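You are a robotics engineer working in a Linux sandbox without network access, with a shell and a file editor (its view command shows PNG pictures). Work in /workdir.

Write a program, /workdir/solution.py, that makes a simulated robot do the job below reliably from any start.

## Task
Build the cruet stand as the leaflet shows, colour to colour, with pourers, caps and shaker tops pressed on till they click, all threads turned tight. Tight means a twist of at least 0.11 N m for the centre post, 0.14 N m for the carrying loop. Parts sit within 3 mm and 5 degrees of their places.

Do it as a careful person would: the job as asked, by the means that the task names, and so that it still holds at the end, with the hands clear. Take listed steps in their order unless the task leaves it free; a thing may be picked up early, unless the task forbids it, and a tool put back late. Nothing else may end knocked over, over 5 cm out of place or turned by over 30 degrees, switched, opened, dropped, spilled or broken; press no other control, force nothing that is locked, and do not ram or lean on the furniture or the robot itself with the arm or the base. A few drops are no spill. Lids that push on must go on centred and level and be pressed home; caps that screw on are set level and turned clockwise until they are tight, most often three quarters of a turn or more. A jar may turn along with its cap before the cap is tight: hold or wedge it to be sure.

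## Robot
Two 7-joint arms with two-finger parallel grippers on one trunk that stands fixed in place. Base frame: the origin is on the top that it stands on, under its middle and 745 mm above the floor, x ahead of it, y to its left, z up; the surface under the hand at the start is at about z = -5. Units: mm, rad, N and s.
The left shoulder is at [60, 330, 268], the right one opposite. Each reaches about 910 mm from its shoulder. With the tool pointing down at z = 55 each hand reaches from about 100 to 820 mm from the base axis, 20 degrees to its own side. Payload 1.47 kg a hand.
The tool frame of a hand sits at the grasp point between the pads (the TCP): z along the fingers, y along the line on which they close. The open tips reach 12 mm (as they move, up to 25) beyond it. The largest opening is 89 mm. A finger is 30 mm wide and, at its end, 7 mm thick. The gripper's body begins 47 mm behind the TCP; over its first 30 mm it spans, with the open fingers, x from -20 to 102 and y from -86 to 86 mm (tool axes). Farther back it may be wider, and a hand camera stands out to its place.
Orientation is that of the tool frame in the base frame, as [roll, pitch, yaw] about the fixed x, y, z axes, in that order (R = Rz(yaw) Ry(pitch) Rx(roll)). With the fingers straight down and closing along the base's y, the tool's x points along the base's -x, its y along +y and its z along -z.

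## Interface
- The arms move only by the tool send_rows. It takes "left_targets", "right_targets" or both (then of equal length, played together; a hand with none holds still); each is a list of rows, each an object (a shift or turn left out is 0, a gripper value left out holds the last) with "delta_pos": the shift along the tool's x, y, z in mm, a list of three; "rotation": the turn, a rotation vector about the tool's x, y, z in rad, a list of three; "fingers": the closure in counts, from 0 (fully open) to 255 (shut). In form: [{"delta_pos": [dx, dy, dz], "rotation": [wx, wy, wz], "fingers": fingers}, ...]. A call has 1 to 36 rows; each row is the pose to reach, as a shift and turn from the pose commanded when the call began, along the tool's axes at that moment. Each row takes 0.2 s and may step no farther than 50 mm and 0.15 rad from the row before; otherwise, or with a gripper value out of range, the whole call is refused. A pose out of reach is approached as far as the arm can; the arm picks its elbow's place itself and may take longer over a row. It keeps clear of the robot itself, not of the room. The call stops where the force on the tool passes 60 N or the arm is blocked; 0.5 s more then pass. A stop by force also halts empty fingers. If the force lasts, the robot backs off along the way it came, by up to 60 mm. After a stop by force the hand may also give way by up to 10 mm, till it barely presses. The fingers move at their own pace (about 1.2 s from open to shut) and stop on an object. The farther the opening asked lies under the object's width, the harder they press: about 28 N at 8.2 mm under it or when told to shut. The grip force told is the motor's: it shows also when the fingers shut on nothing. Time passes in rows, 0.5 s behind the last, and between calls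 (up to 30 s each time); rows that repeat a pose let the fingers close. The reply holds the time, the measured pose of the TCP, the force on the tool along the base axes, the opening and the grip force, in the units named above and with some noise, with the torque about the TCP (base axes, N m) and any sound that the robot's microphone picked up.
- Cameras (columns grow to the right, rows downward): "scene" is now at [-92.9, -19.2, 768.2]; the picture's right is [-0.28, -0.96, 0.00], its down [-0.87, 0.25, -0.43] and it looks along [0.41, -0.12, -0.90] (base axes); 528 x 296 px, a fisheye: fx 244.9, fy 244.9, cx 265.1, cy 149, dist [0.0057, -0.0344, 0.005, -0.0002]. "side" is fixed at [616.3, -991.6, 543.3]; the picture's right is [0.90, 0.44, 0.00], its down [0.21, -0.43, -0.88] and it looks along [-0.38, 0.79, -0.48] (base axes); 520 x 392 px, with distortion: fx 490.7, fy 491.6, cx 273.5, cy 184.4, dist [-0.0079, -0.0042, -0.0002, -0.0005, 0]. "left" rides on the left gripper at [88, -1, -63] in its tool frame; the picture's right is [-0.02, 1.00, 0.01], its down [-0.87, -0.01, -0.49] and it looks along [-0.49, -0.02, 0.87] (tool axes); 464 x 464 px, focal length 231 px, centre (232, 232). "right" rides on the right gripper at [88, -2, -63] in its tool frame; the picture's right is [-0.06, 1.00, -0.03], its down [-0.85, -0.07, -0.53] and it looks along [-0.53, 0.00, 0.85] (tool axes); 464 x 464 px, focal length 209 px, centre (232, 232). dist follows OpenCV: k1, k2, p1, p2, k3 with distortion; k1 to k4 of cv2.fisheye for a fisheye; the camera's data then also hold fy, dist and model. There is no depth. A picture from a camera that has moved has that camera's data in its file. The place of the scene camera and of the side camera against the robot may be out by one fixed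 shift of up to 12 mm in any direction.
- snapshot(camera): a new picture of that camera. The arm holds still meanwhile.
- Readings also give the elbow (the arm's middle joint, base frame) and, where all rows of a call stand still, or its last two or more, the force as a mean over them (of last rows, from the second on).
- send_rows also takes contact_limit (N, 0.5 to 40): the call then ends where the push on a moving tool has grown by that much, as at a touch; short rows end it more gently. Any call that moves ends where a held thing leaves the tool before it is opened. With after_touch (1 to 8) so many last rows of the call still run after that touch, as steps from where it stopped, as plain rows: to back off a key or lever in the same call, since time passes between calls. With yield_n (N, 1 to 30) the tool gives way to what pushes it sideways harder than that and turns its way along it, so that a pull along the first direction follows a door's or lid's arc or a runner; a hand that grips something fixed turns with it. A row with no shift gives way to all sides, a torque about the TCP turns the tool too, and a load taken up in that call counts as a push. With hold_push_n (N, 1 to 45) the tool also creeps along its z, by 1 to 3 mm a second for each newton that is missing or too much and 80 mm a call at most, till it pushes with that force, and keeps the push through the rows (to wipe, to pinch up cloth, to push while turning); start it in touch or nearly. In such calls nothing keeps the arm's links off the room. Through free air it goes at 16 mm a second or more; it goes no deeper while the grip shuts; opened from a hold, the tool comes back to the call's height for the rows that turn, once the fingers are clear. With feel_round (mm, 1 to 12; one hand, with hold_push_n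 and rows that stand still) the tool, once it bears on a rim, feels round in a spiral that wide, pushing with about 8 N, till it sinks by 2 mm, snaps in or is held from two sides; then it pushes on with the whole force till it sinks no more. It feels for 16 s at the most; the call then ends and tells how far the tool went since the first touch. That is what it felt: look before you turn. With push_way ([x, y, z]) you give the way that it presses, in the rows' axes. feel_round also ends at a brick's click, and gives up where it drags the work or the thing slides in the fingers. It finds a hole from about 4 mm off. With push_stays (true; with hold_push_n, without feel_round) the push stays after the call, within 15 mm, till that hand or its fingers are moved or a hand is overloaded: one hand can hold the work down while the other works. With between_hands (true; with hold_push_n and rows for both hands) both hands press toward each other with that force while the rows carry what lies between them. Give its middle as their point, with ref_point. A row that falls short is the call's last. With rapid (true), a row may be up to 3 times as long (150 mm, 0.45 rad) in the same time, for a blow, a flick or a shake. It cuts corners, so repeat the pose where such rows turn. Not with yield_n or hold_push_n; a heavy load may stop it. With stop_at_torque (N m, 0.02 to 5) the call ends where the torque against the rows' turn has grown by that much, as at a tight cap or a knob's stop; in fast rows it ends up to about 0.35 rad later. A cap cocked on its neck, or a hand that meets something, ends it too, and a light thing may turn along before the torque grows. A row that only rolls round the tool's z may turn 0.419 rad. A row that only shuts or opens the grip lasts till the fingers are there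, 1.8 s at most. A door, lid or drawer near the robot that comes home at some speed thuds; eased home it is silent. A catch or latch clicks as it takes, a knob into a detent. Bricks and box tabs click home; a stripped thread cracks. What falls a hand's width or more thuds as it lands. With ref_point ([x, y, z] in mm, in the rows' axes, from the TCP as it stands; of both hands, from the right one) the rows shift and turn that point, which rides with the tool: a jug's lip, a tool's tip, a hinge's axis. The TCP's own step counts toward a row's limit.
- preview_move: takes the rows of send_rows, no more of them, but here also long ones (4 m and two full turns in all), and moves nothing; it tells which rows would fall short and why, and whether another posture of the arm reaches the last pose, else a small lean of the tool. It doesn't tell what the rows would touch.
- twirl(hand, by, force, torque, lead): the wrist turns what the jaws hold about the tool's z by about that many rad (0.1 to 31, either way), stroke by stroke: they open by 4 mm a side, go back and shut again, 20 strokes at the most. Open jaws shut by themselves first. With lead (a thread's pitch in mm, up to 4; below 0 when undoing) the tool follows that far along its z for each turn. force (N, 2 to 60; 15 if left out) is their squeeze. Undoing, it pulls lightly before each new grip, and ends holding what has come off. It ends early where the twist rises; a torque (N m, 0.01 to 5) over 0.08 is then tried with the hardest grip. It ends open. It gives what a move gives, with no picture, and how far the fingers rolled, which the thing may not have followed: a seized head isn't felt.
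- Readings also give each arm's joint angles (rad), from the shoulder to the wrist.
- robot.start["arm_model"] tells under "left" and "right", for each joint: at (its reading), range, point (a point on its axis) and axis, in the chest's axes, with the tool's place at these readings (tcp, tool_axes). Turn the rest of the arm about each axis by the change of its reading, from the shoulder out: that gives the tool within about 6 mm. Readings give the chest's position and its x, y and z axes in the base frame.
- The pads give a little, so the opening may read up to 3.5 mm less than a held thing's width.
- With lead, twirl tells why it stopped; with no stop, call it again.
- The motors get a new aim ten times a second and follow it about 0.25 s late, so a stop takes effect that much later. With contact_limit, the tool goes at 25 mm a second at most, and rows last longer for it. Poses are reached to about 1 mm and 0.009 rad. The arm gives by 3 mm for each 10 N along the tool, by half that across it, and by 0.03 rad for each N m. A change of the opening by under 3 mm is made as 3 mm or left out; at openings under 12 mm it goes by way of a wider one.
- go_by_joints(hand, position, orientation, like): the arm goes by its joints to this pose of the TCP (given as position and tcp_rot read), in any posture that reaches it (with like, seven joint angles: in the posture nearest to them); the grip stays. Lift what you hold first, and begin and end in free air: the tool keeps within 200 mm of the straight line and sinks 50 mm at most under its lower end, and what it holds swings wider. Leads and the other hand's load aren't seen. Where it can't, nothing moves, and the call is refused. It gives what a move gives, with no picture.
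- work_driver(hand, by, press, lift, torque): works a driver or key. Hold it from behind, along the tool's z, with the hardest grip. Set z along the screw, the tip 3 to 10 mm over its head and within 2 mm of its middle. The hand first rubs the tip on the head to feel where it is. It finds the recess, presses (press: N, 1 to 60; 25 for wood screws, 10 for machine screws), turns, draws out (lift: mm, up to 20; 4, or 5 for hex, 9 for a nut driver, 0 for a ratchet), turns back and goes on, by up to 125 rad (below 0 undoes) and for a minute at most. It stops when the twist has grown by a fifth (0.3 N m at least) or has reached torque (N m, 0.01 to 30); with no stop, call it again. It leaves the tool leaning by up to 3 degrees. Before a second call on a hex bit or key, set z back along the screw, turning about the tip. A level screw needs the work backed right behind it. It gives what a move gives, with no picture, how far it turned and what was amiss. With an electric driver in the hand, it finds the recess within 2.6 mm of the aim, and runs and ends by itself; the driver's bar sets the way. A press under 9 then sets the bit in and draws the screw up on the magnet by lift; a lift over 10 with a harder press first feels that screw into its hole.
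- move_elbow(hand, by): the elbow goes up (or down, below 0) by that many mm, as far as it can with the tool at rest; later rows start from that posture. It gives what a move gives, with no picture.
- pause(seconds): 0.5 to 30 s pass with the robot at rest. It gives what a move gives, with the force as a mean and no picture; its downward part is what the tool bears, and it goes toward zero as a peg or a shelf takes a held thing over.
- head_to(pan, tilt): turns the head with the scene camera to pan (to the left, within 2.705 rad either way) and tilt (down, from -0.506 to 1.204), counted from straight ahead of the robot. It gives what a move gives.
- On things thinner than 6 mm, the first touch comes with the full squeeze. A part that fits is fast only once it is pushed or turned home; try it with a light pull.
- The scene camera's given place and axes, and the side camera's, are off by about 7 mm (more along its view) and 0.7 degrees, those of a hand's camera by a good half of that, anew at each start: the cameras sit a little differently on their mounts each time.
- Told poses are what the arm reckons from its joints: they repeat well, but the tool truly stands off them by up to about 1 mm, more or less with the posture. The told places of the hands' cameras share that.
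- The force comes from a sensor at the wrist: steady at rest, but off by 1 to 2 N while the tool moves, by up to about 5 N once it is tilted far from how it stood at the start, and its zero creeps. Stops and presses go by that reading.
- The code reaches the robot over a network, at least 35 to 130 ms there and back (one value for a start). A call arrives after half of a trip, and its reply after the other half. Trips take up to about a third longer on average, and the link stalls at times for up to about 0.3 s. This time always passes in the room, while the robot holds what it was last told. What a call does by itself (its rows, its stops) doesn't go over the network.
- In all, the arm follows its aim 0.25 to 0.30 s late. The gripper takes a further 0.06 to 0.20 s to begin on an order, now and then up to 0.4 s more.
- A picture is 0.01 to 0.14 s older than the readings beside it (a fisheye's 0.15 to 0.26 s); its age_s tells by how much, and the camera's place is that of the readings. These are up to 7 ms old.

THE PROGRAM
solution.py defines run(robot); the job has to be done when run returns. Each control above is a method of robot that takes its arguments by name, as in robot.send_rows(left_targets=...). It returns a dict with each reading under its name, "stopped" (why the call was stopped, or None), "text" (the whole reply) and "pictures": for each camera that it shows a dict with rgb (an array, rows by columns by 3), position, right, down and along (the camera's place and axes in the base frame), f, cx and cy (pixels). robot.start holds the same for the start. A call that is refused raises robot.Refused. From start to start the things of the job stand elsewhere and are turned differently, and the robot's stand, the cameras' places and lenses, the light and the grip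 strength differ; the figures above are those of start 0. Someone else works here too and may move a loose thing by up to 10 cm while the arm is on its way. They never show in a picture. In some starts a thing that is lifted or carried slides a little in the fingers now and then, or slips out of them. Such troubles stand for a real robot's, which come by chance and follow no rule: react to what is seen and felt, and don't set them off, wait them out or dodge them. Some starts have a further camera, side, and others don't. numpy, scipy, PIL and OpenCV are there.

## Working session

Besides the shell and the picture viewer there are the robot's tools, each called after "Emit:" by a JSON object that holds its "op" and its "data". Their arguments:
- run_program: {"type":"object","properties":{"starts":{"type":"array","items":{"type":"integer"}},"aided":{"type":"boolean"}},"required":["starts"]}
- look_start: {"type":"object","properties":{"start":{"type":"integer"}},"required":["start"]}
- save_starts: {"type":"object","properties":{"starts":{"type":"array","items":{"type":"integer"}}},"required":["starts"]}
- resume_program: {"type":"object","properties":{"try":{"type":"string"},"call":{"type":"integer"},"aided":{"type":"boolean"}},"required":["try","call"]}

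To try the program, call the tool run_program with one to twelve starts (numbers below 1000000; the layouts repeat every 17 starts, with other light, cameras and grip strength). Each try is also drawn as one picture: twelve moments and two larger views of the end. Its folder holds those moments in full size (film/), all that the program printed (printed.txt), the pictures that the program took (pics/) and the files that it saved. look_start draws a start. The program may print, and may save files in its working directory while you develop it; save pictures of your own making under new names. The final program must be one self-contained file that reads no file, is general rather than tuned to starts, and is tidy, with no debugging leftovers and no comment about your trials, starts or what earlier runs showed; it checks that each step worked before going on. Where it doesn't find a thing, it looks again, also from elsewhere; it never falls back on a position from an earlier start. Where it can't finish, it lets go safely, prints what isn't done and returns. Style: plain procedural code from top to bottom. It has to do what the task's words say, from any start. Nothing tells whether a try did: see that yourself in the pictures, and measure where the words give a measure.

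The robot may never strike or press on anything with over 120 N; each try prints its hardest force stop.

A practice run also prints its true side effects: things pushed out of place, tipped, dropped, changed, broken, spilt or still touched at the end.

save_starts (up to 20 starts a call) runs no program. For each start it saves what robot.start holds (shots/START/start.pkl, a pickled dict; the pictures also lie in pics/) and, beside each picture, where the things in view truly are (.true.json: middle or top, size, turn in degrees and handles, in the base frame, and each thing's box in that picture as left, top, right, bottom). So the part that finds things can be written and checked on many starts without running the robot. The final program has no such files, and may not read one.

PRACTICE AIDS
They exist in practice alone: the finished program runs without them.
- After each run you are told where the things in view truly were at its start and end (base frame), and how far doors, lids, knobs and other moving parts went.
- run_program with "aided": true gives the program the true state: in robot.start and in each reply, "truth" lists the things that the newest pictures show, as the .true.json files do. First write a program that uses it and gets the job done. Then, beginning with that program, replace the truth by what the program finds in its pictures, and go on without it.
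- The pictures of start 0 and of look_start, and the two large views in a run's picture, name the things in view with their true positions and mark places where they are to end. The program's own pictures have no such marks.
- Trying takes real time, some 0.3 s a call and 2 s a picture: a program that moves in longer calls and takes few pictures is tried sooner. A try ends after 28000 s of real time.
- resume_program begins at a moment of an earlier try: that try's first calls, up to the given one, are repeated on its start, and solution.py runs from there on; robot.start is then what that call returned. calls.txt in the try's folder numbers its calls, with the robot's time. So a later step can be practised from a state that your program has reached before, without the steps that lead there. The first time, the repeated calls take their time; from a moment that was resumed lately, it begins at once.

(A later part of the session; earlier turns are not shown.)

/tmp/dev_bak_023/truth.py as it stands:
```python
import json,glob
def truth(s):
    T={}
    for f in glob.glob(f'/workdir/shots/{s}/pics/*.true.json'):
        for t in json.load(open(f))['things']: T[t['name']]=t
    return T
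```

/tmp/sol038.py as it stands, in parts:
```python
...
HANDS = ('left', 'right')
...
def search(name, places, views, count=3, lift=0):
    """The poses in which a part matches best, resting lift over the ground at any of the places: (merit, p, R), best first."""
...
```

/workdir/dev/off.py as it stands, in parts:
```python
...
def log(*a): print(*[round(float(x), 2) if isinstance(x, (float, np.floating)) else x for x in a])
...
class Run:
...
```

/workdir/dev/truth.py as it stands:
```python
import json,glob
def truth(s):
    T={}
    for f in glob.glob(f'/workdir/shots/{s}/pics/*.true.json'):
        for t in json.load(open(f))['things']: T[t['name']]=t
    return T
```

```bash
cd /workdir/dev; cat > d18.py <<'E'
from off import *
import re
ok=set(); bad=[]
for d in sorted(glob.glob('/workdir/runs/03[018]_*')+glob.glob('/workdir/runs/028_*')):
    r=Run(d)
    for m in r.meta[1:]:
        for h in HANDS:
            for q in m['state']['trail'][h]+[m['state']['reply'][h+'_joint angles']]:
                if q[5]<0.0: ok.add((h[0],)+tuple(np.round(q,2).tolist())+(r.s,h in m['state']['held']))
    for l in open(d+'/log.txt'):
        m=re.search(r'refused (\w+) \[(.*?)\] \[(.*?)\] (.*)',l)
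        if m: bad.append((m[1][0],)+tuple(map(float,m[2].split()))+(r.s,m[4][:20]))
print('ok'); [print(x) for x in sorted(ok,key=lambda x:x[6])]
print('bad'); [print(x) for x in sorted(bad,key=lambda x:x[6])]
E
python d18.py
```

```text
ok
('l', -1.03, -0.77, 0.53, 2.41, -2.67, -1.39, -1.23, 81, False)
('r', 1.19, -0.58, -0.11, 2.18, 2.8, -1.32, 0.97, 65, False)
('r', 1.68, -0.84, -0.26, 2.47, 2.66, -1.3, 0.97, 145, True)
('r', 1.68, -0.84, -0.26, 2.47, 2.66, -1.3, 0.97, 145, False)
('r', -0.52, -0.7, 0.33, 2.5, -2.77, -1.29, -1.41, 51, False)
('r', -0.52, -0.7, 0.32, 2.5, -2.78, -1.29, -1.42, 102, False)
('r', -0.52, -0.7, 0.32, 2.5, -2.77, -1.29, -1.42, 119, False)
('r', -0.5, -0.69, 0.32, 2.5, -2.78, -1.29, -1.4, 51, False)
('r', -0.3, -0.95, 0.8, 2.39, -2.76, -1.28, 0.79, 50, True)
('r', -0.3, -0.95, 0.8, 2.39, -2.76, -1.28, 0.79, 50, False)
('r', -0.5, -0.69, 0.31, 2.5, -2.78, -1.28, -1.4, 102, False)
('l', -0.69, -0.73, 0.28, 2.43, -2.72, -1.28, -1.06, 81, True)
('r', -0.5, -0.69, 0.31, 2.5, -2.78, -1.28, -1.4, 119, False)
('r', -0.29, -0.98, 0.83, 2.42, -2.72, -1.27, 0.8, 50, False)
('r', 0.29, -0.58, -0.06, 2.37, -2.84, -1.23, -1.26, 60, False)
('r', 0.29, -0.58, -0.06, 2.37, -2.84, -1.23, -1.26, 60, True)
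('l', 0.7, -0.65, -0.03, 2.52, 2.86, -1.2, 1.35, 149, False)
('r', 1.74, -0.82, -0.36, 2.54, 2.57, -1.2, 1.03, 145, False)
('r', 0.23, -0.52, -0.19, 2.54, -2.55, -1.19, -1.29, 60, True)
('l', 0.68, -0.65, -0.02, 2.52, 2.86, -1.19, 1.34, 149, False)
('r', 0.23, -0.52, -0.19, 2.54, -2.55, -1.19, -1.29, 60, False)
('l', 0.68, -0.65, -0.02, 2.52, 2.86, -1.19, 1.34, 149, True)
('r', 0.15, -0.47, -0.31, 2.71, -2.25, -1.14, -1.32, 60, True)
('l', -0.62, -0.69, 0.32, 2.6, -2.16, -1.14, -0.86, 81, True)
('r', 1.12, -0.58, 0.01, 2.4, 2.83, -1.13, 1.09, 145, False)
('r', 0.59, -0.06, -0.2, 3.0, 0.03, -1.13, 0.62, 48, True)
('r', 1.17, -0.62, 0.08, 2.5, 2.84, -1.11, 1.2, 145, False)
('r', 1.24, -0.66, -0.04, 2.53, 2.78, -1.11, 1.17, 65, False)
('r', 1.24, -0.66, -0.04, 2.53, 2.78, -1.11, 1.17, 65, True)
('r', 1.17, -0.62, 0.08, 2.5, 2.84, -1.11, 1.2, 145, True)
('l', -1.09, -0.72, 0.72, 2.66, -2.51, -1.09, -1.32, 81, False)
('r', 0.08, -0.54, 0.07, 2.4, -2.79, -1.09, -1.04, 117, False)
('r', 0.08, -0.54, 0.07, 2.4, -2.79, -1.09, -1.04, 117, True)
('r', 0.24, -0.58, -0.14, 2.58, -2.83, -1.06, -1.42, 60, False)
('r', 0.02, -0.35, -0.56, 3.05, -1.66, -1.05, -1.38, 60, True)
('r', 0.37, -0.24, 0.07, 2.9, -0.64, -1.04, 0.57, 48, True)
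('r', 1.67, -0.78, -0.32, 2.46, 2.29, -1.04, 0.85, 145, True)
('r', 1.67, -0.78, -0.32, 2.46, 2.29, -1.04, 0.85, 145, False)
('r', 1.5, -0.8, -1.02, 2.76, 2.47, -1.03, 1.59, 60, False)
('l', -0.7, -0.75, 0.92, 2.55, -2.68, -0.99, 0.66, 81, False)
('l', 0.69, -0.59, -0.03, 2.68, 2.83, -0.98, 1.4, 149, False)
('l', -0.01, -0.73, 0.78, 2.78, -2.38, -0.98, -1.38, 63, False)
('r', -0.3, -0.88, 0.69, 2.5, -2.32, -0.98, 0.8, 50, True)
('l', -0.4, -0.88, 0.69, 2.63, -2.72, -0.98, 0.33, 81, True)
('l', -0.4, -0.88, 0.69, 2.63, -2.72, -0.98, 0.33, 81, False)
('l', -0.01, -0.73, 0.78, 2.78, -2.38, -0.98, -1.38, 63, True)
('r', 0.15, -0.41, 0.33, 2.8, -1.33, -0.96, 0.54, 48, True)
('l', -0.44, -0.63, 0.29, 2.76, -1.65, -0.96, -0.58, 81, True)
('l', 0.29, -0.58, 0.58, 2.72, -2.58, -0.96, -1.64, 148, True)
('l', 0.29, -0.58, 0.58, 2.72, -2.58, -0.96, -1.64, 148, False)
('l', 0.32, -0.57, 0.56, 2.72, -2.6, -0.95, -1.62, 148, False)
('l', 0.32, -0.57, 0.56, 2.72, -2.6, -0.95, -1.62, 148, True)
('r', 1.68, -0.72, -0.43, 2.69, 2.5, -0.95, 1.06, 145, True)
('r', -0.38, -0.85, 0.97, 2.62, -2.66, -0.93, 0.74, 50, True)
('l', 0.64, -0.6, -0.02, 2.51, 2.52, -0.92, 1.15, 149, False)
('l', 0.64, -0.6, -0.02, 2.51, 2.52, -0.92, 1.15, 149, True)
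('r', -0.37, -0.87, 1.02, 2.64, -2.62, -0.92, 0.76, 50, False)
('r', 1.54, -0.76, -0.77, 2.56, 2.75, -0.91, -0.4, 65, True)
('r', 0.06, -0.48, 0.45, 2.76, -1.67, -0.91, 0.51, 48, True)
('r', 1.45, -0.85, -0.8, 2.65, 2.69, -0.91, -0.45, 65, False)
('l', -0.34, -0.83, 0.61, 2.69, -2.39, -0.89, 0.44, 81, True)
('r', -0.08, -0.57, 0.61, 2.71, -2.01, -0.88, 0.5, 48, False)
('r', 0.34, -0.46, -0.02, 2.59, -2.75, -0.88, -1.33, 60, True)
('r', -0.08, -0.57, 0.61, 2.71, -2.01, -0.88, 0.5, 48, True)
('l', -0.34, -0.84, 0.61, 2.69, -2.4, -0.88, 0.45, 81, False)
('r', -0.2, -0.86, 0.86, 2.71, -2.64, -0.86, 0.47, 67, False)
('l', 2.08, -0.6, -0.31, 2.66, 2.59, -0.86, 1.07, 51, False)
('r', 1.02, -0.57, 0.04, 2.53, 2.45, -0.86, 1.01, 145, True)
('r', -0.06, -0.56, 0.59, 2.71, -2.02, -0.86, 0.52, 48, False)
('l', -0.7, -0.64, 0.35, 2.8, -2.58, -0.86, -1.26, 81, True)
('r', -0.22, -0.83, 0.82, 2.68, -2.68, -0.86, 0.46, 67, True)
('r', 1.37, -0.7, -0.51, 2.67, 2.49, -0.86, -0.3, 65, False)
('r', 1.02, -0.57, 0.04, 2.53, 2.45, -0.86, 1.01, 145, False)
('r', 1.37, -0.7, -0.51, 2.67, 2.49, -0.86, -0.3, 65, True)
('r', 0.97, -0.56, 0.02, 2.51, 2.42, -0.85, 0.87, 65, False)
('r', 0.97, -0.56, 0.02, 2.51, 2.42, -0.85, 0.87, 65, True)
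('r', -0.22, -0.66, 0.76, 2.66, -2.34, -0.84, 0.48, 48, True)
('r', -0.22, -0.66, 0.76, 2.66, -2.34, -0.84, 0.48, 48, False)
('r', 1.6, -0.69, -1.19, 2.83, 2.37, -0.84, 1.65, 60, False)
('r', 1.25, -0.66, -0.29, 2.78, 2.19, -0.83, -0.14, 65, False)
('l', 0.66, -0.48, -0.1, 2.73, 2.76, -0.83, 1.42, 149, True)
('r', 1.25, -0.66, -0.29, 2.78, 2.19, -0.83, -0.14, 65, True)
('r', -0.36, -0.77, 0.92, 2.62, -2.65, -0.82, 0.44, 48, True)
('l', -0.69, -0.63, 0.3, 2.84, -2.6, -0.82, -1.29, 81, False)
('r', 1.05, -0.58, 0.13, 3.01, 1.58, -0.81, 0.16, 65, False)
('r', 1.05, -0.58, 0.13, 3.01, 1.58, -0.81, 0.16, 65, True)
('l', -0.32, -0.59, 0.31, 2.92, -1.1, -0.81, -0.35, 81, True)
('r', 0.08, -0.52, -0.09, 2.72, -2.78, -0.8, -1.28, 117, True)
('r', 0.08, -0.53, -0.09, 2.72, -2.77, -0.8, -1.29, 100, False)
('r', 0.07, -0.52, -0.09, 2.72, -2.77, -0.8, -1.3, 117, False)
('l', 0.66, -0.48, -0.05, 2.76, 2.77, -0.8, 1.44, 149, False)
('r', 0.1, -0.53, -0.11, 2.72, -2.79, -0.8, -1.27, 117, False)
('r', -0.33, -0.8, 0.94, 2.66, -2.61, -0.8, 0.44, 48, False)
('r', 0.09, -0.52, -0.1, 2.72, -2.78, -0.8, -1.29, 49, False)
('r', 0.07, -0.53, -0.09, 2.72, -2.77, -0.8, -1.3, 100, True)
('r', 0.08, -0.52, -0.09, 2.72, -2.77, -0.8, -1.29, 49, False)
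('r', 0.1, -0.53, -0.11, 2.72, -2.79, -0.8, -1.27, 117, True)
('r', 0.08, -0.52, -0.09, 2.72, -2.78, -0.8, -1.28, 117, False)
('r', 0.08, -0.53, -0.09, 2.72, -2.77, -0.8, -1.29, 100, True)
('r', 0.07, -0.52, -0.09, 2.72, -2.77, -0.8, -1.3, 117, True)
('r', 0.07, -0.53, -0.09, 2.72, -2.77, -0.8, -1.3, 100, False)
('l', -0.3, -0.79, 0.55, 2.74, -2.06, -0.8, 0.56, 81, True)
('l', -0.45, -0.78, 0.78, 2.7, -2.68, -0.79, 0.3, 81, True)
('r', 1.59, -0.69, -0.36, 2.44, 1.95, -0.77, 0.66, 145, False)
('l', -0.42, -0.81, 0.81, 2.75, -2.63, -0.77, 0.32, 81, False)
('l', 0.26, 0.32, -0.12, 2.82, -0.18, -0.77, 0.05, 141, False)
('r', 1.59, -0.69, -0.36, 2.44, 1.95, -0.77, 0.66, 145, True)
('r', 0.62, -1.33, -1.55, 2.82, 2.28, -0.75, 2.23, 62, False)
('r', 0.54, -1.36, -1.57, 2.85, 2.26, -0.74, 2.24, 147, False)
('r', 1.08, -0.42, 0.06, 2.68, 2.74, -0.74, 1.26, 145, True)
('l', 1.93, -0.56, -0.09, 2.77, 2.68, -0.73, 1.11, 140, False)
('r', -0.09, -0.77, 0.74, 2.69, -2.22, -0.73, 0.53, 67, False)
('l', 1.94, -0.56, -0.1, 2.76, 2.68, -0.73, 1.11, 140, False)
('l', 1.94, -0.55, -0.12, 2.76, 2.66, -0.73, 1.11, 55, False)
('l', 1.93, -0.55, -0.11, 2.76, 2.67, -0.73, 1.1, 55, False)
('r', -0.09, -0.77, 0.74, 2.69, -2.22, -0.73, 0.53, 67, True)
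('r', 1.15, -0.45, -0.08, 2.7, 2.66, -0.72, 1.24, 65, True)
('r', -0.09, -0.76, 0.74, 2.68, -2.24, -0.72, 0.54, 67, False)
('r', 0.82, 0.75, 0.44, 2.29, -0.24, -0.71, -0.3, 130, False)
('r', 0.81, 0.76, 0.44, 2.29, -0.25, -0.71, -0.3, 130, False)
('r', 1.61, -0.65, -0.37, 2.89, 2.44, -0.71, 1.2, 145, False)
('r', 1.52, -0.74, -0.92, 2.71, 2.65, -0.71, -0.44, 65, False)
('r', 0.82, 0.75, 0.44, 2.29, -0.24, -0.71, -0.3, 130, True)
('l', -0.23, -0.74, 0.45, 2.8, -1.73, -0.7, 0.66, 81, True)
('r', 1.08, -0.43, 0.12, 2.73, 2.74, -0.7, 1.33, 145, False)
('r', 1.14, -0.47, -0.03, 2.74, 2.68, -0.7, 1.28, 65, False)
('l', -0.83, -0.6, 0.23, 2.46, -1.9, -0.68, -1.59, 81, False)
('l', 0.25, 0.28, -0.11, 2.76, -0.18, -0.67, 0.07, 141, True)
('l', -0.24, -0.55, 0.36, 3.08, -0.58, -0.67, -0.06, 81, True)
('r', 0.35, -0.36, -0.15, 2.75, -2.69, -0.67, -1.55, 60, False)
('r', -0.29, -0.79, 0.56, 2.6, -1.89, -0.66, 0.82, 50, True)
('l', -0.24, -0.72, 0.42, 2.86, -1.38, -0.66, 0.76, 81, True)
('l', 0.64, -0.56, -0.03, 2.51, 2.16, -0.65, 0.98, 149, True)
('l', -0.05, -0.49, 0.92, 2.88, -2.26, -0.65, -1.47, 63, False)
('r', 0.72, -1.27, -1.47, 2.85, 2.29, -0.65, 2.37, 62, True)
('l', -0.05, -0.49, 0.92, 2.88, -2.26, -0.65, -1.47, 63, True)
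('r', -0.0, -0.39, -0.51, 2.93, -0.97, -0.63, -0.86, 60, True)
('r', 0.65, -1.3, -1.48, 2.89, 2.26, -0.62, 2.39, 147, True)
('l', -0.21, -0.68, 0.38, 2.92, -0.97, -0.61, 0.82, 81, True)
('r', 0.04, -0.72, 0.65, 2.7, -1.77, -0.6, 0.6, 67, False)
('r', 0.8, -0.47, 0.03, 2.5, 2.02, -0.6, 0.63, 65, False)
('r', 0.04, -0.72, 0.65, 2.7, -1.77, -0.6, 0.6, 67, True)
('l', 1.95, -0.44, -0.23, 2.79, 2.56, -0.6, 1.14, 51, False)
('r', 0.8, -0.47, 0.03, 2.5, 2.02, -0.6, 0.63, 65, True)
('r', 0.8, -0.52, 0.05, 2.56, 2.09, -0.59, 0.78, 145, True)
('r', -0.19, -0.75, 0.52, 2.46, -1.93, -0.59, -0.07, 50, False)
('l', 1.15, -0.36, -0.75, 2.94, 2.35, -0.53, 1.66, 49, False)
('l', 1.15, -0.36, -0.75, 2.94, 2.35, -0.53, 1.66, 49, True)
('r', 0.71, -0.35, -0.96, 2.89, 2.26, -0.52, 1.6, 78, False)
('l', 1.16, -0.35, -0.74, 2.93, 2.36, -0.52, 1.66, 117, False)
('r', 0.36, -0.84, 0.36, 2.91, -2.18, -0.52, -1.15, 75, False)
('l', -2.31, -0.3, 0.84, 2.88, -2.37, -0.51, -1.65, 52, False)
('r', -0.98, -0.24, 0.24, 2.86, -2.72, -0.51, -1.65, 144, False)
('l', 0.19, -0.34, -0.94, 2.91, 2.26, -0.5, 1.64, 107, False)
('r', -0.99, -0.23, 0.25, 2.85, -2.72, -0.5, -1.63, 59, False)
('l', 0.19, -0.34, -0.94, 2.91, 2.26, -0.5, 1.64, 107, True)
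('l', 0.18, -0.34, -0.93, 2.92, 2.24, -0.5, 1.64, 56, False)
('r', -0.3, -0.12, 0.82, 2.8, 2.55, -0.49, 2.09, 65, True)
('l', 0.18, -0.33, -0.94, 2.91, 2.25, -0.49, 1.63, 124, False)
('r', -0.3, -0.12, 0.82, 2.8, 2.55, -0.49, 2.09, 65, False)
('l', 0.18, -0.33, -0.94, 2.91, 2.25, -0.49, 1.63, 124, True)
('r', 0.18, -0.68, 0.56, 2.72, -1.27, -0.48, 0.63, 67, True)
('r', -0.43, -0.25, 0.34, 2.89, -2.65, -0.48, -1.59, 102, False)
('r', -1.4, -0.25, 0.28, 2.88, -2.68, -0.48, -1.54, 145, True)
('r', -0.43, -0.26, 0.35, 2.89, -2.64, -0.48, -1.58, 51, False)
('l', 1.81, -0.35, -0.02, 2.81, 2.59, -0.48, 1.2, 140, False)
('r', -1.42, -0.24, 0.3, 2.87, -2.68, -0.48, -1.53, 60, False)
('r', -1.4, -0.25, 0.28, 2.88, -2.68, -0.48, -1.54, 145, False)
('l', 0.07, -0.22, 0.31, 2.86, -2.68, -0.48, -1.62, 65, True)
('r', -0.43, -0.25, 0.35, 2.89, -2.65, -0.48, -1.58, 119, False)
('l', 1.84, -0.35, -0.05, 2.81, 2.57, -0.48, 1.23, 140, False)
('r', 0.18, -0.68, 0.56, 2.72, -1.27, -0.48, 0.63, 67, False)
('r', -0.27, -0.12, 0.78, 2.81, 2.54, -0.48, 2.11, 48, False)
('r', -1.42, -0.24, 0.3, 2.87, -2.68, -0.48, -1.53, 60, True)
('l', 0.07, -0.22, 0.31, 2.86, -2.68, -0.48, -1.62, 65, False)
('l', -2.69, -0.26, 0.94, 2.81, -2.43, -0.47, -1.36, 69, True)
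('r', -0.97, -0.18, 0.42, 2.81, -2.67, -0.47, -1.5, 119, True)
('r', -0.97, -0.18, 0.42, 2.81, -2.67, -0.47, -1.5, 119, False)
('l', -2.69, -0.26, 0.94, 2.81, -2.43, -0.47, -1.36, 69, False)
('l', -0.05, -0.37, 0.3, 2.84, -0.23, -0.47, 0.36, 81, True)
('r', 0.68, -1.14, -1.27, 2.82, 2.09, -0.46, 2.22, 62, True)
('r', 0.68, -1.14, -1.27, 2.82, 2.09, -0.46, 2.22, 62, False)
('r', -0.17, -0.25, 0.25, 2.85, 2.52, -0.45, 1.68, 69, False)
('r', -0.07, -0.41, -0.42, 2.88, -0.58, -0.45, -0.61, 60, True)
('r', -0.17, -0.24, 0.24, 2.85, 2.52, -0.45, 1.68, 69, False)
('l', 0.21, -0.16, 0.83, 2.8, -2.55, -0.44, -1.59, 148, False)
('l', -1.89, -0.16, 0.33, 2.81, -2.71, -0.44, -1.43, 103, True)
('l', 0.21, -0.16, 0.83, 2.8, -2.55, -0.44, -1.59, 148, True)
('r', -0.01, -0.15, -0.39, 2.83, 2.67, -0.44, 1.6, 146, False)
('r', 0.62, -1.17, -1.29, 2.84, 2.09, -0.44, 2.22, 147, True)
('r', 0.65, -0.78, -1.22, 2.84, 2.47, -0.44, 2.63, 144, False)
('l', -1.89, -0.16, 0.33, 2.81, -2.71, -0.44, -1.43, 103, False)
('r', 0.7, -0.75, -1.17, 2.81, 2.53, -0.43, 2.66, 144, True)
('l', 0.24, -0.16, 0.79, 2.82, -2.51, -0.43, -1.65, 114, True)
('l', 0.24, -0.16, 0.79, 2.82, -2.51, -0.43, -1.65, 114, False)
('l', -0.54, -0.15, -0.37, 2.85, 2.65, -0.42, 1.64, 141, True)
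('r', 1.38, -0.58, -0.31, 2.42, 1.66, -0.42, 0.44, 145, True)
('l', -0.54, -0.15, -0.37, 2.85, 2.65, -0.42, 1.64, 141, False)
('r', 0.25, -0.18, -0.26, 2.84, -2.39, -0.39, -1.74, 117, False)
('l', 0.72, -0.12, -0.23, 2.81, -2.34, -0.39, -1.82, 48, True)
('r', 0.26, -0.18, -0.27, 2.84, -2.41, -0.39, -1.73, 117, True)
('l', 1.12, -0.12, -0.24, 2.88, -2.27, -0.39, -2.03, 119, False)
('r', 0.3, -0.18, -0.28, 2.83, -2.44, -0.39, -1.68, 100, False)
('r', 0.25, -0.18, -0.26, 2.84, -2.39, -0.39, -1.74, 117, True)
('l', 0.71, -0.12, -0.23, 2.81, -2.34, -0.39, -1.83, 65, True)
('l', 1.21, -0.12, -0.33, 2.87, -2.29, -0.39, -2.01, 102, True)
('l', 0.72, -0.12, -0.23, 2.81, -2.34, -0.39, -1.82, 48, False)
('r', 0.26, -0.18, -0.27, 2.84, -2.41, -0.39, -1.73, 117, False)
('r', 0.25, -0.64, 0.51, 2.72, -0.84, -0.39, 0.74, 67, True)
('l', 1.12, -0.12, -0.24, 2.88, -2.27, -0.39, -2.03, 119, True)
('r', 0.3, -0.18, -0.28, 2.83, -2.44, -0.39, -1.68, 100, True)
('l', 0.71, -0.12, -0.23, 2.81, -2.34, -0.39, -1.83, 65, False)
('l', 1.21, -0.12, -0.33, 2.87, -2.29, -0.39, -2.01, 102, False)
('l', 0.6, -0.51, -0.03, 2.51, 1.79, -0.39, 0.84, 149, True)
('r', 0.25, -0.17, -0.26, 2.84, -2.4, -0.39, -1.74, 49, False)
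('r', 0.72, -0.44, 0.1, 2.81, 1.04, -0.37, -0.2, 65, True)
('r', 0.36, -0.17, 0.07, 2.86, 2.28, -0.36, 1.76, 140, False)
('r', 0.07, -0.8, 0.73, 2.55, -1.87, -0.36, -1.09, 143, False)
('r', 0.36, -0.17, 0.07, 2.86, 2.28, -0.36, 1.76, 140, True)
('r', 0.6, -0.38, 0.06, 2.48, 1.66, -0.35, 0.35, 65, True)
('r', -0.73, -0.13, -0.21, 2.81, -2.35, -0.35, -1.67, 48, False)
('r', -0.71, -0.14, -0.23, 2.82, -2.33, -0.35, -1.7, 65, True)
('r', -0.71, -0.14, -0.23, 2.82, -2.33, -0.35, -1.7, 65, False)
('r', -0.73, -0.13, -0.21, 2.81, -2.35, -0.35, -1.67, 48, True)
('r', -0.25, -0.72, 0.42, 2.72, -1.4, -0.34, 0.76, 50, True)
('r', 0.6, -0.48, 0.06, 2.59, 1.71, -0.33, 0.59, 145, True)
('l', 1.47, -0.19, -0.3, 2.84, 2.2, -0.33, 1.51, 146, False)
('l', 1.26, -0.08, 0.03, 2.74, 2.31, -0.33, 1.55, 146, False)
('l', -1.24, -0.09, -0.01, 2.84, 2.08, -0.3, 1.86, 81, False)
('l', -1.24, -0.1, -0.02, 2.84, 2.11, -0.3, 1.82, 149, False)
('l', -1.21, -0.1, -0.06, 2.84, 2.11, -0.3, 1.81, 64, False)
('r', 0.35, -0.6, 0.48, 2.72, -0.22, -0.29, 0.69, 67, True)
('l', 1.76, -0.16, 0.1, 2.89, 2.17, -0.29, 1.73, 140, False)
('l', 1.77, -0.22, 0.08, 2.94, 2.2, -0.29, 1.68, 51, False)
('l', 1.71, -0.16, 0.11, 2.88, 2.2, -0.28, 1.67, 55, False)
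('r', 0.59, -0.99, -1.1, 2.78, 1.98, -0.22, 1.99, 147, True)
('r', 0.63, -0.96, -1.09, 2.76, 2.0, -0.22, 1.97, 62, True)
('r', 0.63, -0.96, -1.09, 2.76, 2.0, -0.22, 1.97, 62, False)
('r', 0.47, -0.56, 0.44, 2.72, 0.34, -0.18, 0.69, 67, True)
('r', 0.56, -0.69, -1.02, 2.8, 2.26, -0.17, 2.45, 144, False)
('r', 1.34, -0.5, -0.38, 2.39, 1.34, -0.17, 0.23, 145, True)
('r', 0.56, -0.69, -1.02, 2.8, 2.26, -0.17, 2.45, 144, True)
('l', -0.52, -0.45, 0.45, 2.44, -1.16, -0.16, 0.44, 149, False)
('l', 0.61, -0.47, -0.05, 2.5, 1.44, -0.14, 0.65, 149, True)
('r', 0.48, -0.29, 0.03, 2.48, 1.22, -0.13, 0.14, 65, True)
('r', -0.33, -0.67, 0.35, 2.8, -0.99, -0.09, 0.83, 50, True)
('r', 0.42, -0.43, 0.04, 2.63, 1.32, -0.08, 0.38, 145, True)
('r', 1.12, 0.4, 0.25, 2.23, -1.06, -0.04, -2.31, 72, False)
('l', -0.47, -0.48, 0.23, 2.64, -1.23, -0.04, 0.37, 149, False)
('r', 0.77, 1.1, 0.77, 1.58, -0.01, -0.04, -0.57, 64, False)
('r', 0.59, -0.83, -0.9, 2.72, 1.79, -0.02, 1.84, 62, False)
('r', -0.25, -0.43, 0.16, 2.64, -1.38, -0.02, -0.69, 51, False)
('r', -0.27, -0.44, 0.18, 2.64, -1.39, -0.02, -0.68, 119, False)
('r', 0.59, -0.83, -0.9, 2.72, 1.79, -0.02, 1.84, 62, True)
('r', -0.43, -0.49, 0.04, 2.66, -1.25, -0.01, -0.53, 102, False)
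('r', 0.54, -0.83, -0.9, 2.74, 1.8, -0.0, 1.83, 147, False)
('r', -0.41, -0.49, 0.03, 2.66, -1.24, -0.0, -0.54, 119, False)
('r', 0.54, -0.83, -0.9, 2.74, 1.8, -0.0, 1.83, 147, True)
bad
('r', 0.04, -0.91, 0.99, 2.77, -2.44, -1.13, -1.67, 143, 'it found no way ther')
('r', -0.09, -0.79, 1.26, 2.86, -2.23, -0.88, -1.77, 75, 'it found no way ther')
('r', 1.09, -0.67, 0.41, 3.01, 1.93, -0.83, 1.31, 67, 'it found no way ther')
('r', 0.09, -0.59, 0.04, 2.44, -2.08, -0.7, -0.97, 145, 'it found no way ther')
('r', 0.21, -0.53, -0.05, 2.41, -2.12, -0.69, -1.04, 145, 'it found no way ther')
('r', 1.09, -0.52, -0.24, 2.41, 1.98, -0.64, 0.78, 48, 'it found no way ther')
('r', 0.8, -0.64, -0.11, 2.48, 2.15, -0.63, 0.99, 60, 'it found no way ther')
('l', -0.57, -0.66, 0.7, 2.47, -1.93, -0.62, 0.65, 149, 'it found no way ther')
('l', -0.7, -0.44, 0.89, 2.93, -2.24, -0.6, -1.68, 65, 'it found no way ther')
('r', -1.72, -0.4, 0.8, 2.91, -2.34, -0.58, -1.64, 59, 'it found no way ther')
('r', 0.89, -0.48, -0.08, 2.48, 2.08, -0.57, 0.85, 48, 'it found no way ther')
('r', 0.78, -0.42, 0.01, 2.45, 2.12, -0.57, 0.93, 48, 'it found no way ther')
('r', 0.77, -1.28, -0.67, 3.05, 1.92, -0.57, -0.33, 145, 'it found no way ther')
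('l', 0.56, -0.5, 0.02, 2.51, 2.09, -0.57, 0.88, 149, 'it found no way ther')
('l', -0.46, -0.69, 0.5, 2.62, -1.97, -0.52, 0.44, 149, 'it found no way ther')
('l', -0.53, -0.64, 0.57, 2.55, -1.96, -0.52, 0.54, 149, 'it found no way ther')
('l', -0.4, -0.68, 0.43, 2.65, -1.98, -0.5, 0.3, 149, 'it found no way ther')
('l', -0.47, -0.64, 0.5, 2.58, -1.97, -0.5, 0.4, 149, 'it found no way ther')
('l', -0.49, -0.61, 0.57, 2.51, -2.03, -0.49, 0.37, 149, 'it found no way ther')
('r', -0.28, -0.77, 0.46, 2.69, -1.62, -0.47, 0.76, 50, 'it found no way ther')
('l', -0.44, -0.61, 0.5, 2.54, -2.03, -0.47, 0.23, 149, 'it found no way ther')
('r', -0.19, -0.46, 0.1, 2.35, -1.85, -0.45, -1.24, 65, 'it found no way ther')
('r', -0.19, -0.76, 0.36, 2.7, -1.63, -0.4, 0.55, 67, 'it found no way ther')
('l', -0.02, -0.44, 0.2, 2.5, -1.89, -0.35, -0.8, 149, 'it found no way ther')
('r', 0.57, -0.5, -0.1, 2.53, 1.77, -0.3, 0.29, 48, 'it found no way ther')
('l', 0.66, -0.13, 0.01, 2.28, 1.61, -0.26, 1.46, 81, 'it found no way ther')
('l', 0.25, -0.46, -0.02, 2.56, 1.64, -0.23, 1.47, 81, 'it found no way ther')
('l', 0.12, -0.38, -0.09, 2.55, 1.59, -0.19, 0.93, 81, 'it found no way ther')
('r', 0.12, -1.1, 0.44, 2.76, -1.72, -0.17, -0.04, 145, 'it found no way ther')
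('r', -0.02, -0.3, -0.03, 2.29, -1.63, -0.15, -1.29, 65, 'it found no way ther')
('r', 0.87, 0.53, 0.56, 2.04, -2.54, 0.12, -0.93, 55, 'it found no way ther')
('r', 0.88, 0.53, 0.56, 2.04, -2.53, 0.12, -0.93, 72, 'it found no way ther')
('r', -0.57, -0.63, -0.22, 3.07, 1.99, 0.14, -2.32, 61, 'it found no way ther')
('r', -0.57, -0.63, -0.22, 3.07, 1.99, 0.14, -2.32, 61, 'it found no way ther')
('r', -0.57, -0.63, -0.22, 3.07, 1.99, 0.14, -2.32, 61, 'it found no way ther')
('r', -0.57, -0.63, -0.22, 3.07, 1.99, 0.14, -2.32, 61, 'it found no way ther')
('r', 0.78, 0.39, 0.61, 2.35, 0.1, 0.22, -0.85, 55, 'it found no way ther')
('r', 0.48, 0.15, -0.01, 2.42, -1.36, 0.58, 2.19, 117, 'it found no way ther')
('l', 0.46, -0.54, 1.11, 2.98, 0.78, 0.7, 2.38, 148, 'it found no way ther')
('l', 1.07, 0.31, 0.18, 2.21, 1.55, 0.73, -2.35, 54, 'it found no way ther')
('r', 0.93, 1.02, 0.45, 1.21, 0.47, 0.91, 1.4, 130, 'it found no way ther')
('l', -1.84, -0.2, -0.05, 2.9, 0.89, 0.96, 0.52, 81, 'it found no way ther')
('l', 0.55, -0.66, 1.09, 2.95, 0.63, 1.04, 2.54, 140, 'it found no way ther')
('l', 0.93, 0.24, 0.52, 1.88, -0.54, 1.07, -1.44, 51, 'it found no way ther')
('r', 1.06, 0.31, 0.33, 1.78, -0.51, 1.09, -1.43, 52, 'it found no way ther')
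('l', 0.25, -0.67, 1.1, 2.94, 0.7, 1.09, 2.72, 140, 'it found no way ther')
('r', 1.29, 0.31, 0.06, 1.75, -0.42, 1.1, -1.42, 52, 'it found no way ther')
('r', 1.08, 0.32, 0.31, 1.76, -0.5, 1.12, -1.39, 52, 'it found no way ther')
('l', 0.9, 0.21, 0.54, 1.76, -0.48, 1.21, -1.5, 55, 'it found no way ther')
('l', -0.28, -0.32, -0.03, 2.86, 0.14, 1.34, 0.13, 122, 'it found no way ther')
('r', -2.64, -0.38, -0.44, 2.87, -0.06, 1.37, 0.18, 117, 'it found no way ther')
('r', -2.64, -0.38, -0.44, 2.87, -0.06, 1.37, 0.18, 117, 'it found no way ther')
('r', -2.64, -0.38, -0.44, 2.87, -0.06, 1.37, 0.18, 117, 'it found no way ther')
('r', -2.64, -0.38, -0.44, 2.87, -0.06, 1.37, 0.18, 117, 'it found no way ther')
('r', -2.64, -0.38, -0.44, 2.87, -0.06, 1.37, 0.18, 117, 'it found no way ther')
('r', -2.52, -0.42, -0.58, 2.87, -0.11, 1.37, 0.23, 117, 'it found no way ther')
('r', -2.53, -0.42, -0.58, 2.88, -0.12, 1.38, 0.23, 117, 'it found no way ther')
('r', -2.53, -0.41, -0.58, 2.87, -0.12, 1.38, 0.22, 117, 'it found no way ther')
('r', -2.53, -0.42, -0.58, 2.88, -0.12, 1.38, 0.23, 117, 'it found no way ther')
('r', 0.83, 0.88, 0.25, 0.51, 0.41, 1.47, 1.2, 64, 'it found no way ther')
('l', 0.98, 0.94, 0.32, 0.55, -0.26, 1.67, -1.59, 140, 'it found no way ther')
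('l', 0.97, -0.89, 0.09, 2.81, 0.05, 1.76, -0.04, 103, 'it found no way ther')
('r', 1.44, -1.28, -0.03, 2.78, -0.34, 1.81, -1.13, 145, 'it found no way ther')
('r', 1.29, -0.98, 0.76, 2.56, 0.04, 1.86, 2.16, 105, 'it found no way ther')
('r', 1.29, -0.98, 0.76, 2.56, 0.04, 1.86, 2.16, 122, 'it found no way ther')
('r', 1.29, -0.98, 0.76, 2.56, 0.04, 1.86, 2.16, 122, 'it found no way ther')
('r', 1.25, -1.02, 0.78, 2.56, 0.05, 1.86, 2.12, 122, 'it found no way ther')
```

```bash
cd /workdir/dev; awk '/== green shaker 0/,/== black cruet 0/' ../runs/038_start144/log.txt | grep -v "   \. \|snap" | cut -c1-170 | awk '!(/grip green/ && ++n%4)' | head -60; grep calibrated ../runs/038_start144/log.txt | tail -n 1
```

```text
[569.5 902] == green shaker 0
[577.2 907] measured green shaker 0.0 0.59 0.0 [332.04 221.79   8.08] [-0. -0.  1.] [ 0.9   0.43 -1.1 ] [62, 63]
[584.8 914] still there green shaker -0.05
[584.8 914] == green shaker 1
[584.8 915] grip green shaker ('left', -20, 0.0, 0.0, 0.3, 6.4) [ 0.46 -0.12  0.05  2.48 -0.16  1.11 -0.34]
[590.5 923] measured green shaker 0.0 0.05 0.0 [264.74 225.25  29.52] [ 1.    0.05 -0.  ] [ -2.36   6.6  -43.57] [65, 66]
[599.3 930] again green shaker 0.4 0.53 [251.02 211.53   9.45]
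[603.5 933] measured green shaker 0.0 0.52 0.0 [250.86 212.29   7.71] [ 0. -0.  1.] [-0.08  0.73 -1.74] [70, 71]
[603.5 936] grip green shaker ('right', -45, 0.0, 1.0, 1.8, 9.1) [ 0.98  0.62  0.07  1.61 -0.56  1.54 -0.57]
[603.5 939] grip green shaker ('left', -20, 0.0, 0.0, 0.4, 6.0) [0.18 0.09 0.03 2.25 0.34 1.02 0.79]
[603.5 943] grip green shaker ('left', -20, 0.0, 0.0, 0.5, 6.5) [0.36 0.19 0.06 2.13 0.38 0.98 0.97]
[603.5 947] grip green shaker ('left', -20, 0.0, 0.0, 0.5, 6.2) [0.36 0.19 0.06 2.13 0.38 0.98 0.97]
[615.1 954] still there green shaker 0.53
[629.9 966] == green shaker 2
[635.5 971] measured green shaker 0.0 0.63 0.0 [430.58 174.53   8.19] [ 0. -0.  1.] [-0.64  0.26 -0.82] [73, 74]
[635.5 971] grip green shaker ('right', -45, 0.0, 1.0, 4.6, 12.1) [ 1.02  0.67  0.29  1.62 -1.08  1.2  -0.98]
[635.5 974] grip green shaker ('left', -20, 0.0, 0.0, 1.4, 7.5) [ 0.79  0.36  0.19  1.89 -0.43  1.09 -0.89]
[635.5 976] grip green shaker ('right', -45, 0.0, 1.0, 3.7, 10.5) [0.56 0.39 0.27 2.08 1.37 0.44 1.13]
[635.5 977] grip green shaker ('right', -45, 0.0, 1.0, 3.1, 10.3) [ 0.93  0.67  0.31  1.59 -0.9   1.44 -0.76]
[635.5 979] grip green shaker ('left', -20, 0.0, 0.0, 0.2, 0.3) [ 0.53  0.14  0.03  2.18 -0.29  1.09 -0.63]
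[646.6 986] still there green shaker 0.51
[659.4 996] == green shaker 3
[664.7 1001] measured green shaker 0.0 0.62 0.0 [430.37 173.87   7.98] [ 0. -0.  1.] [-0.34 -0.22 -1.52] [76, 77]
[664.7 1003] grip green shaker ('left', -20, 0.0, 0.0, 1.4, 7.2) [0.7  0.56 0.07 1.56 0.05 1.37 0.22]
[664.7 1005] grip green shaker ('left', -20, 0.0, 0.0, 1.4, 7.0) [0.7  0.56 0.07 1.56 0.05 1.37 0.22]
[664.7 1009] grip green shaker ('right', -45, 0.0, 1.0, 3.5, 11.4) [ 0.89  0.5   0.34  1.9  -1.29  0.92 -1.04]
[664.7 1011] grip green shaker ('right', -45, 0.0, 1.0, 3.1, 10.6) [ 0.93  0.67  0.31  1.59 -0.9   1.44 -0.76]
[676.1 1018] grip green shaker ('left', -20, 0.0, 0.0, 0.2, 0.3)
[676.1 1018] still there green shaker 0.53
[688.6 1028] == green shaker 4
[697.3 1036] measured green shaker 0.0 0.57 0.0 [431.1  174.28   8.18] [0. 0. 1.] [ 0.46  0.17 -1.49] [79, 80]
[697.3 1038] grip green shaker ('right', -45, 0.0, 1.0, 1.7, 8.4) [0.18 0.3  0.13 2.15 0.84 1.09 0.79]
[697.3 1041] grip green shaker ('left', -20, 0.0, 0.0, 0.7, 7.1) [0.17 0.03 0.03 2.34 0.41 0.93 0.97]
[697.3 1043] grip green shaker ('left', -20, 0.0, 0.0, 0.7, 6.9) [0.17 0.03 0.03 2.34 0.41 0.93 0.97]
[697.3 1046] grip green shaker ('left', -20, 0.0, 0.0, 0.5, 6.5) [ 0.54  0.4   0.1   1.8  -0.09  1.29 -0.1 ]
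[712.0 1055] still there green shaker 0.49
[726.0 1066] == green shaker 5
[726.0 1067] grip green shaker ('right', -45, 0.0, 1.0, 3.9, 12.1) [ 0.86  0.16  0.02  2.37 -1.88  0.35 -0.9 ]
[731.7 1072] measured green shaker 0.0 0.54 0.0 [434.92  73.5    7.87] [0. 0. 1.] [ 0.08 -0.24 -1.31] [82, 83]
[737.1 1076] still there green shaker 0.52
[742.8 1081] in hand green shaker 0.0 0.5
[746.5 1086] in hand green shaker 0.0 0.55
[757.2 1100] poke 0 0 -1.67 [-0.84  1.61  0.  ]
[766.4 1108] plate 0.67 [-0.61  0.58 29.98] -118.86
[766.4 1109] lean green shaker 0.44 0.39 [-0.09 -0.08  0.99]
[766.4 1109] INSPECT green shaker 0.44 [ 0.11  0.44 -1.46] 0.21 [87, 88]
[766.4 1109] == black cruet 0
[100.0 275] calibrated [ 269.52 -182.65   26.05] [ 2.15  2.74 -0.33  0.78 -0.21 -0.58] [ 1.08  3.2  -8.95 -0.85  1.96  0.14]
```

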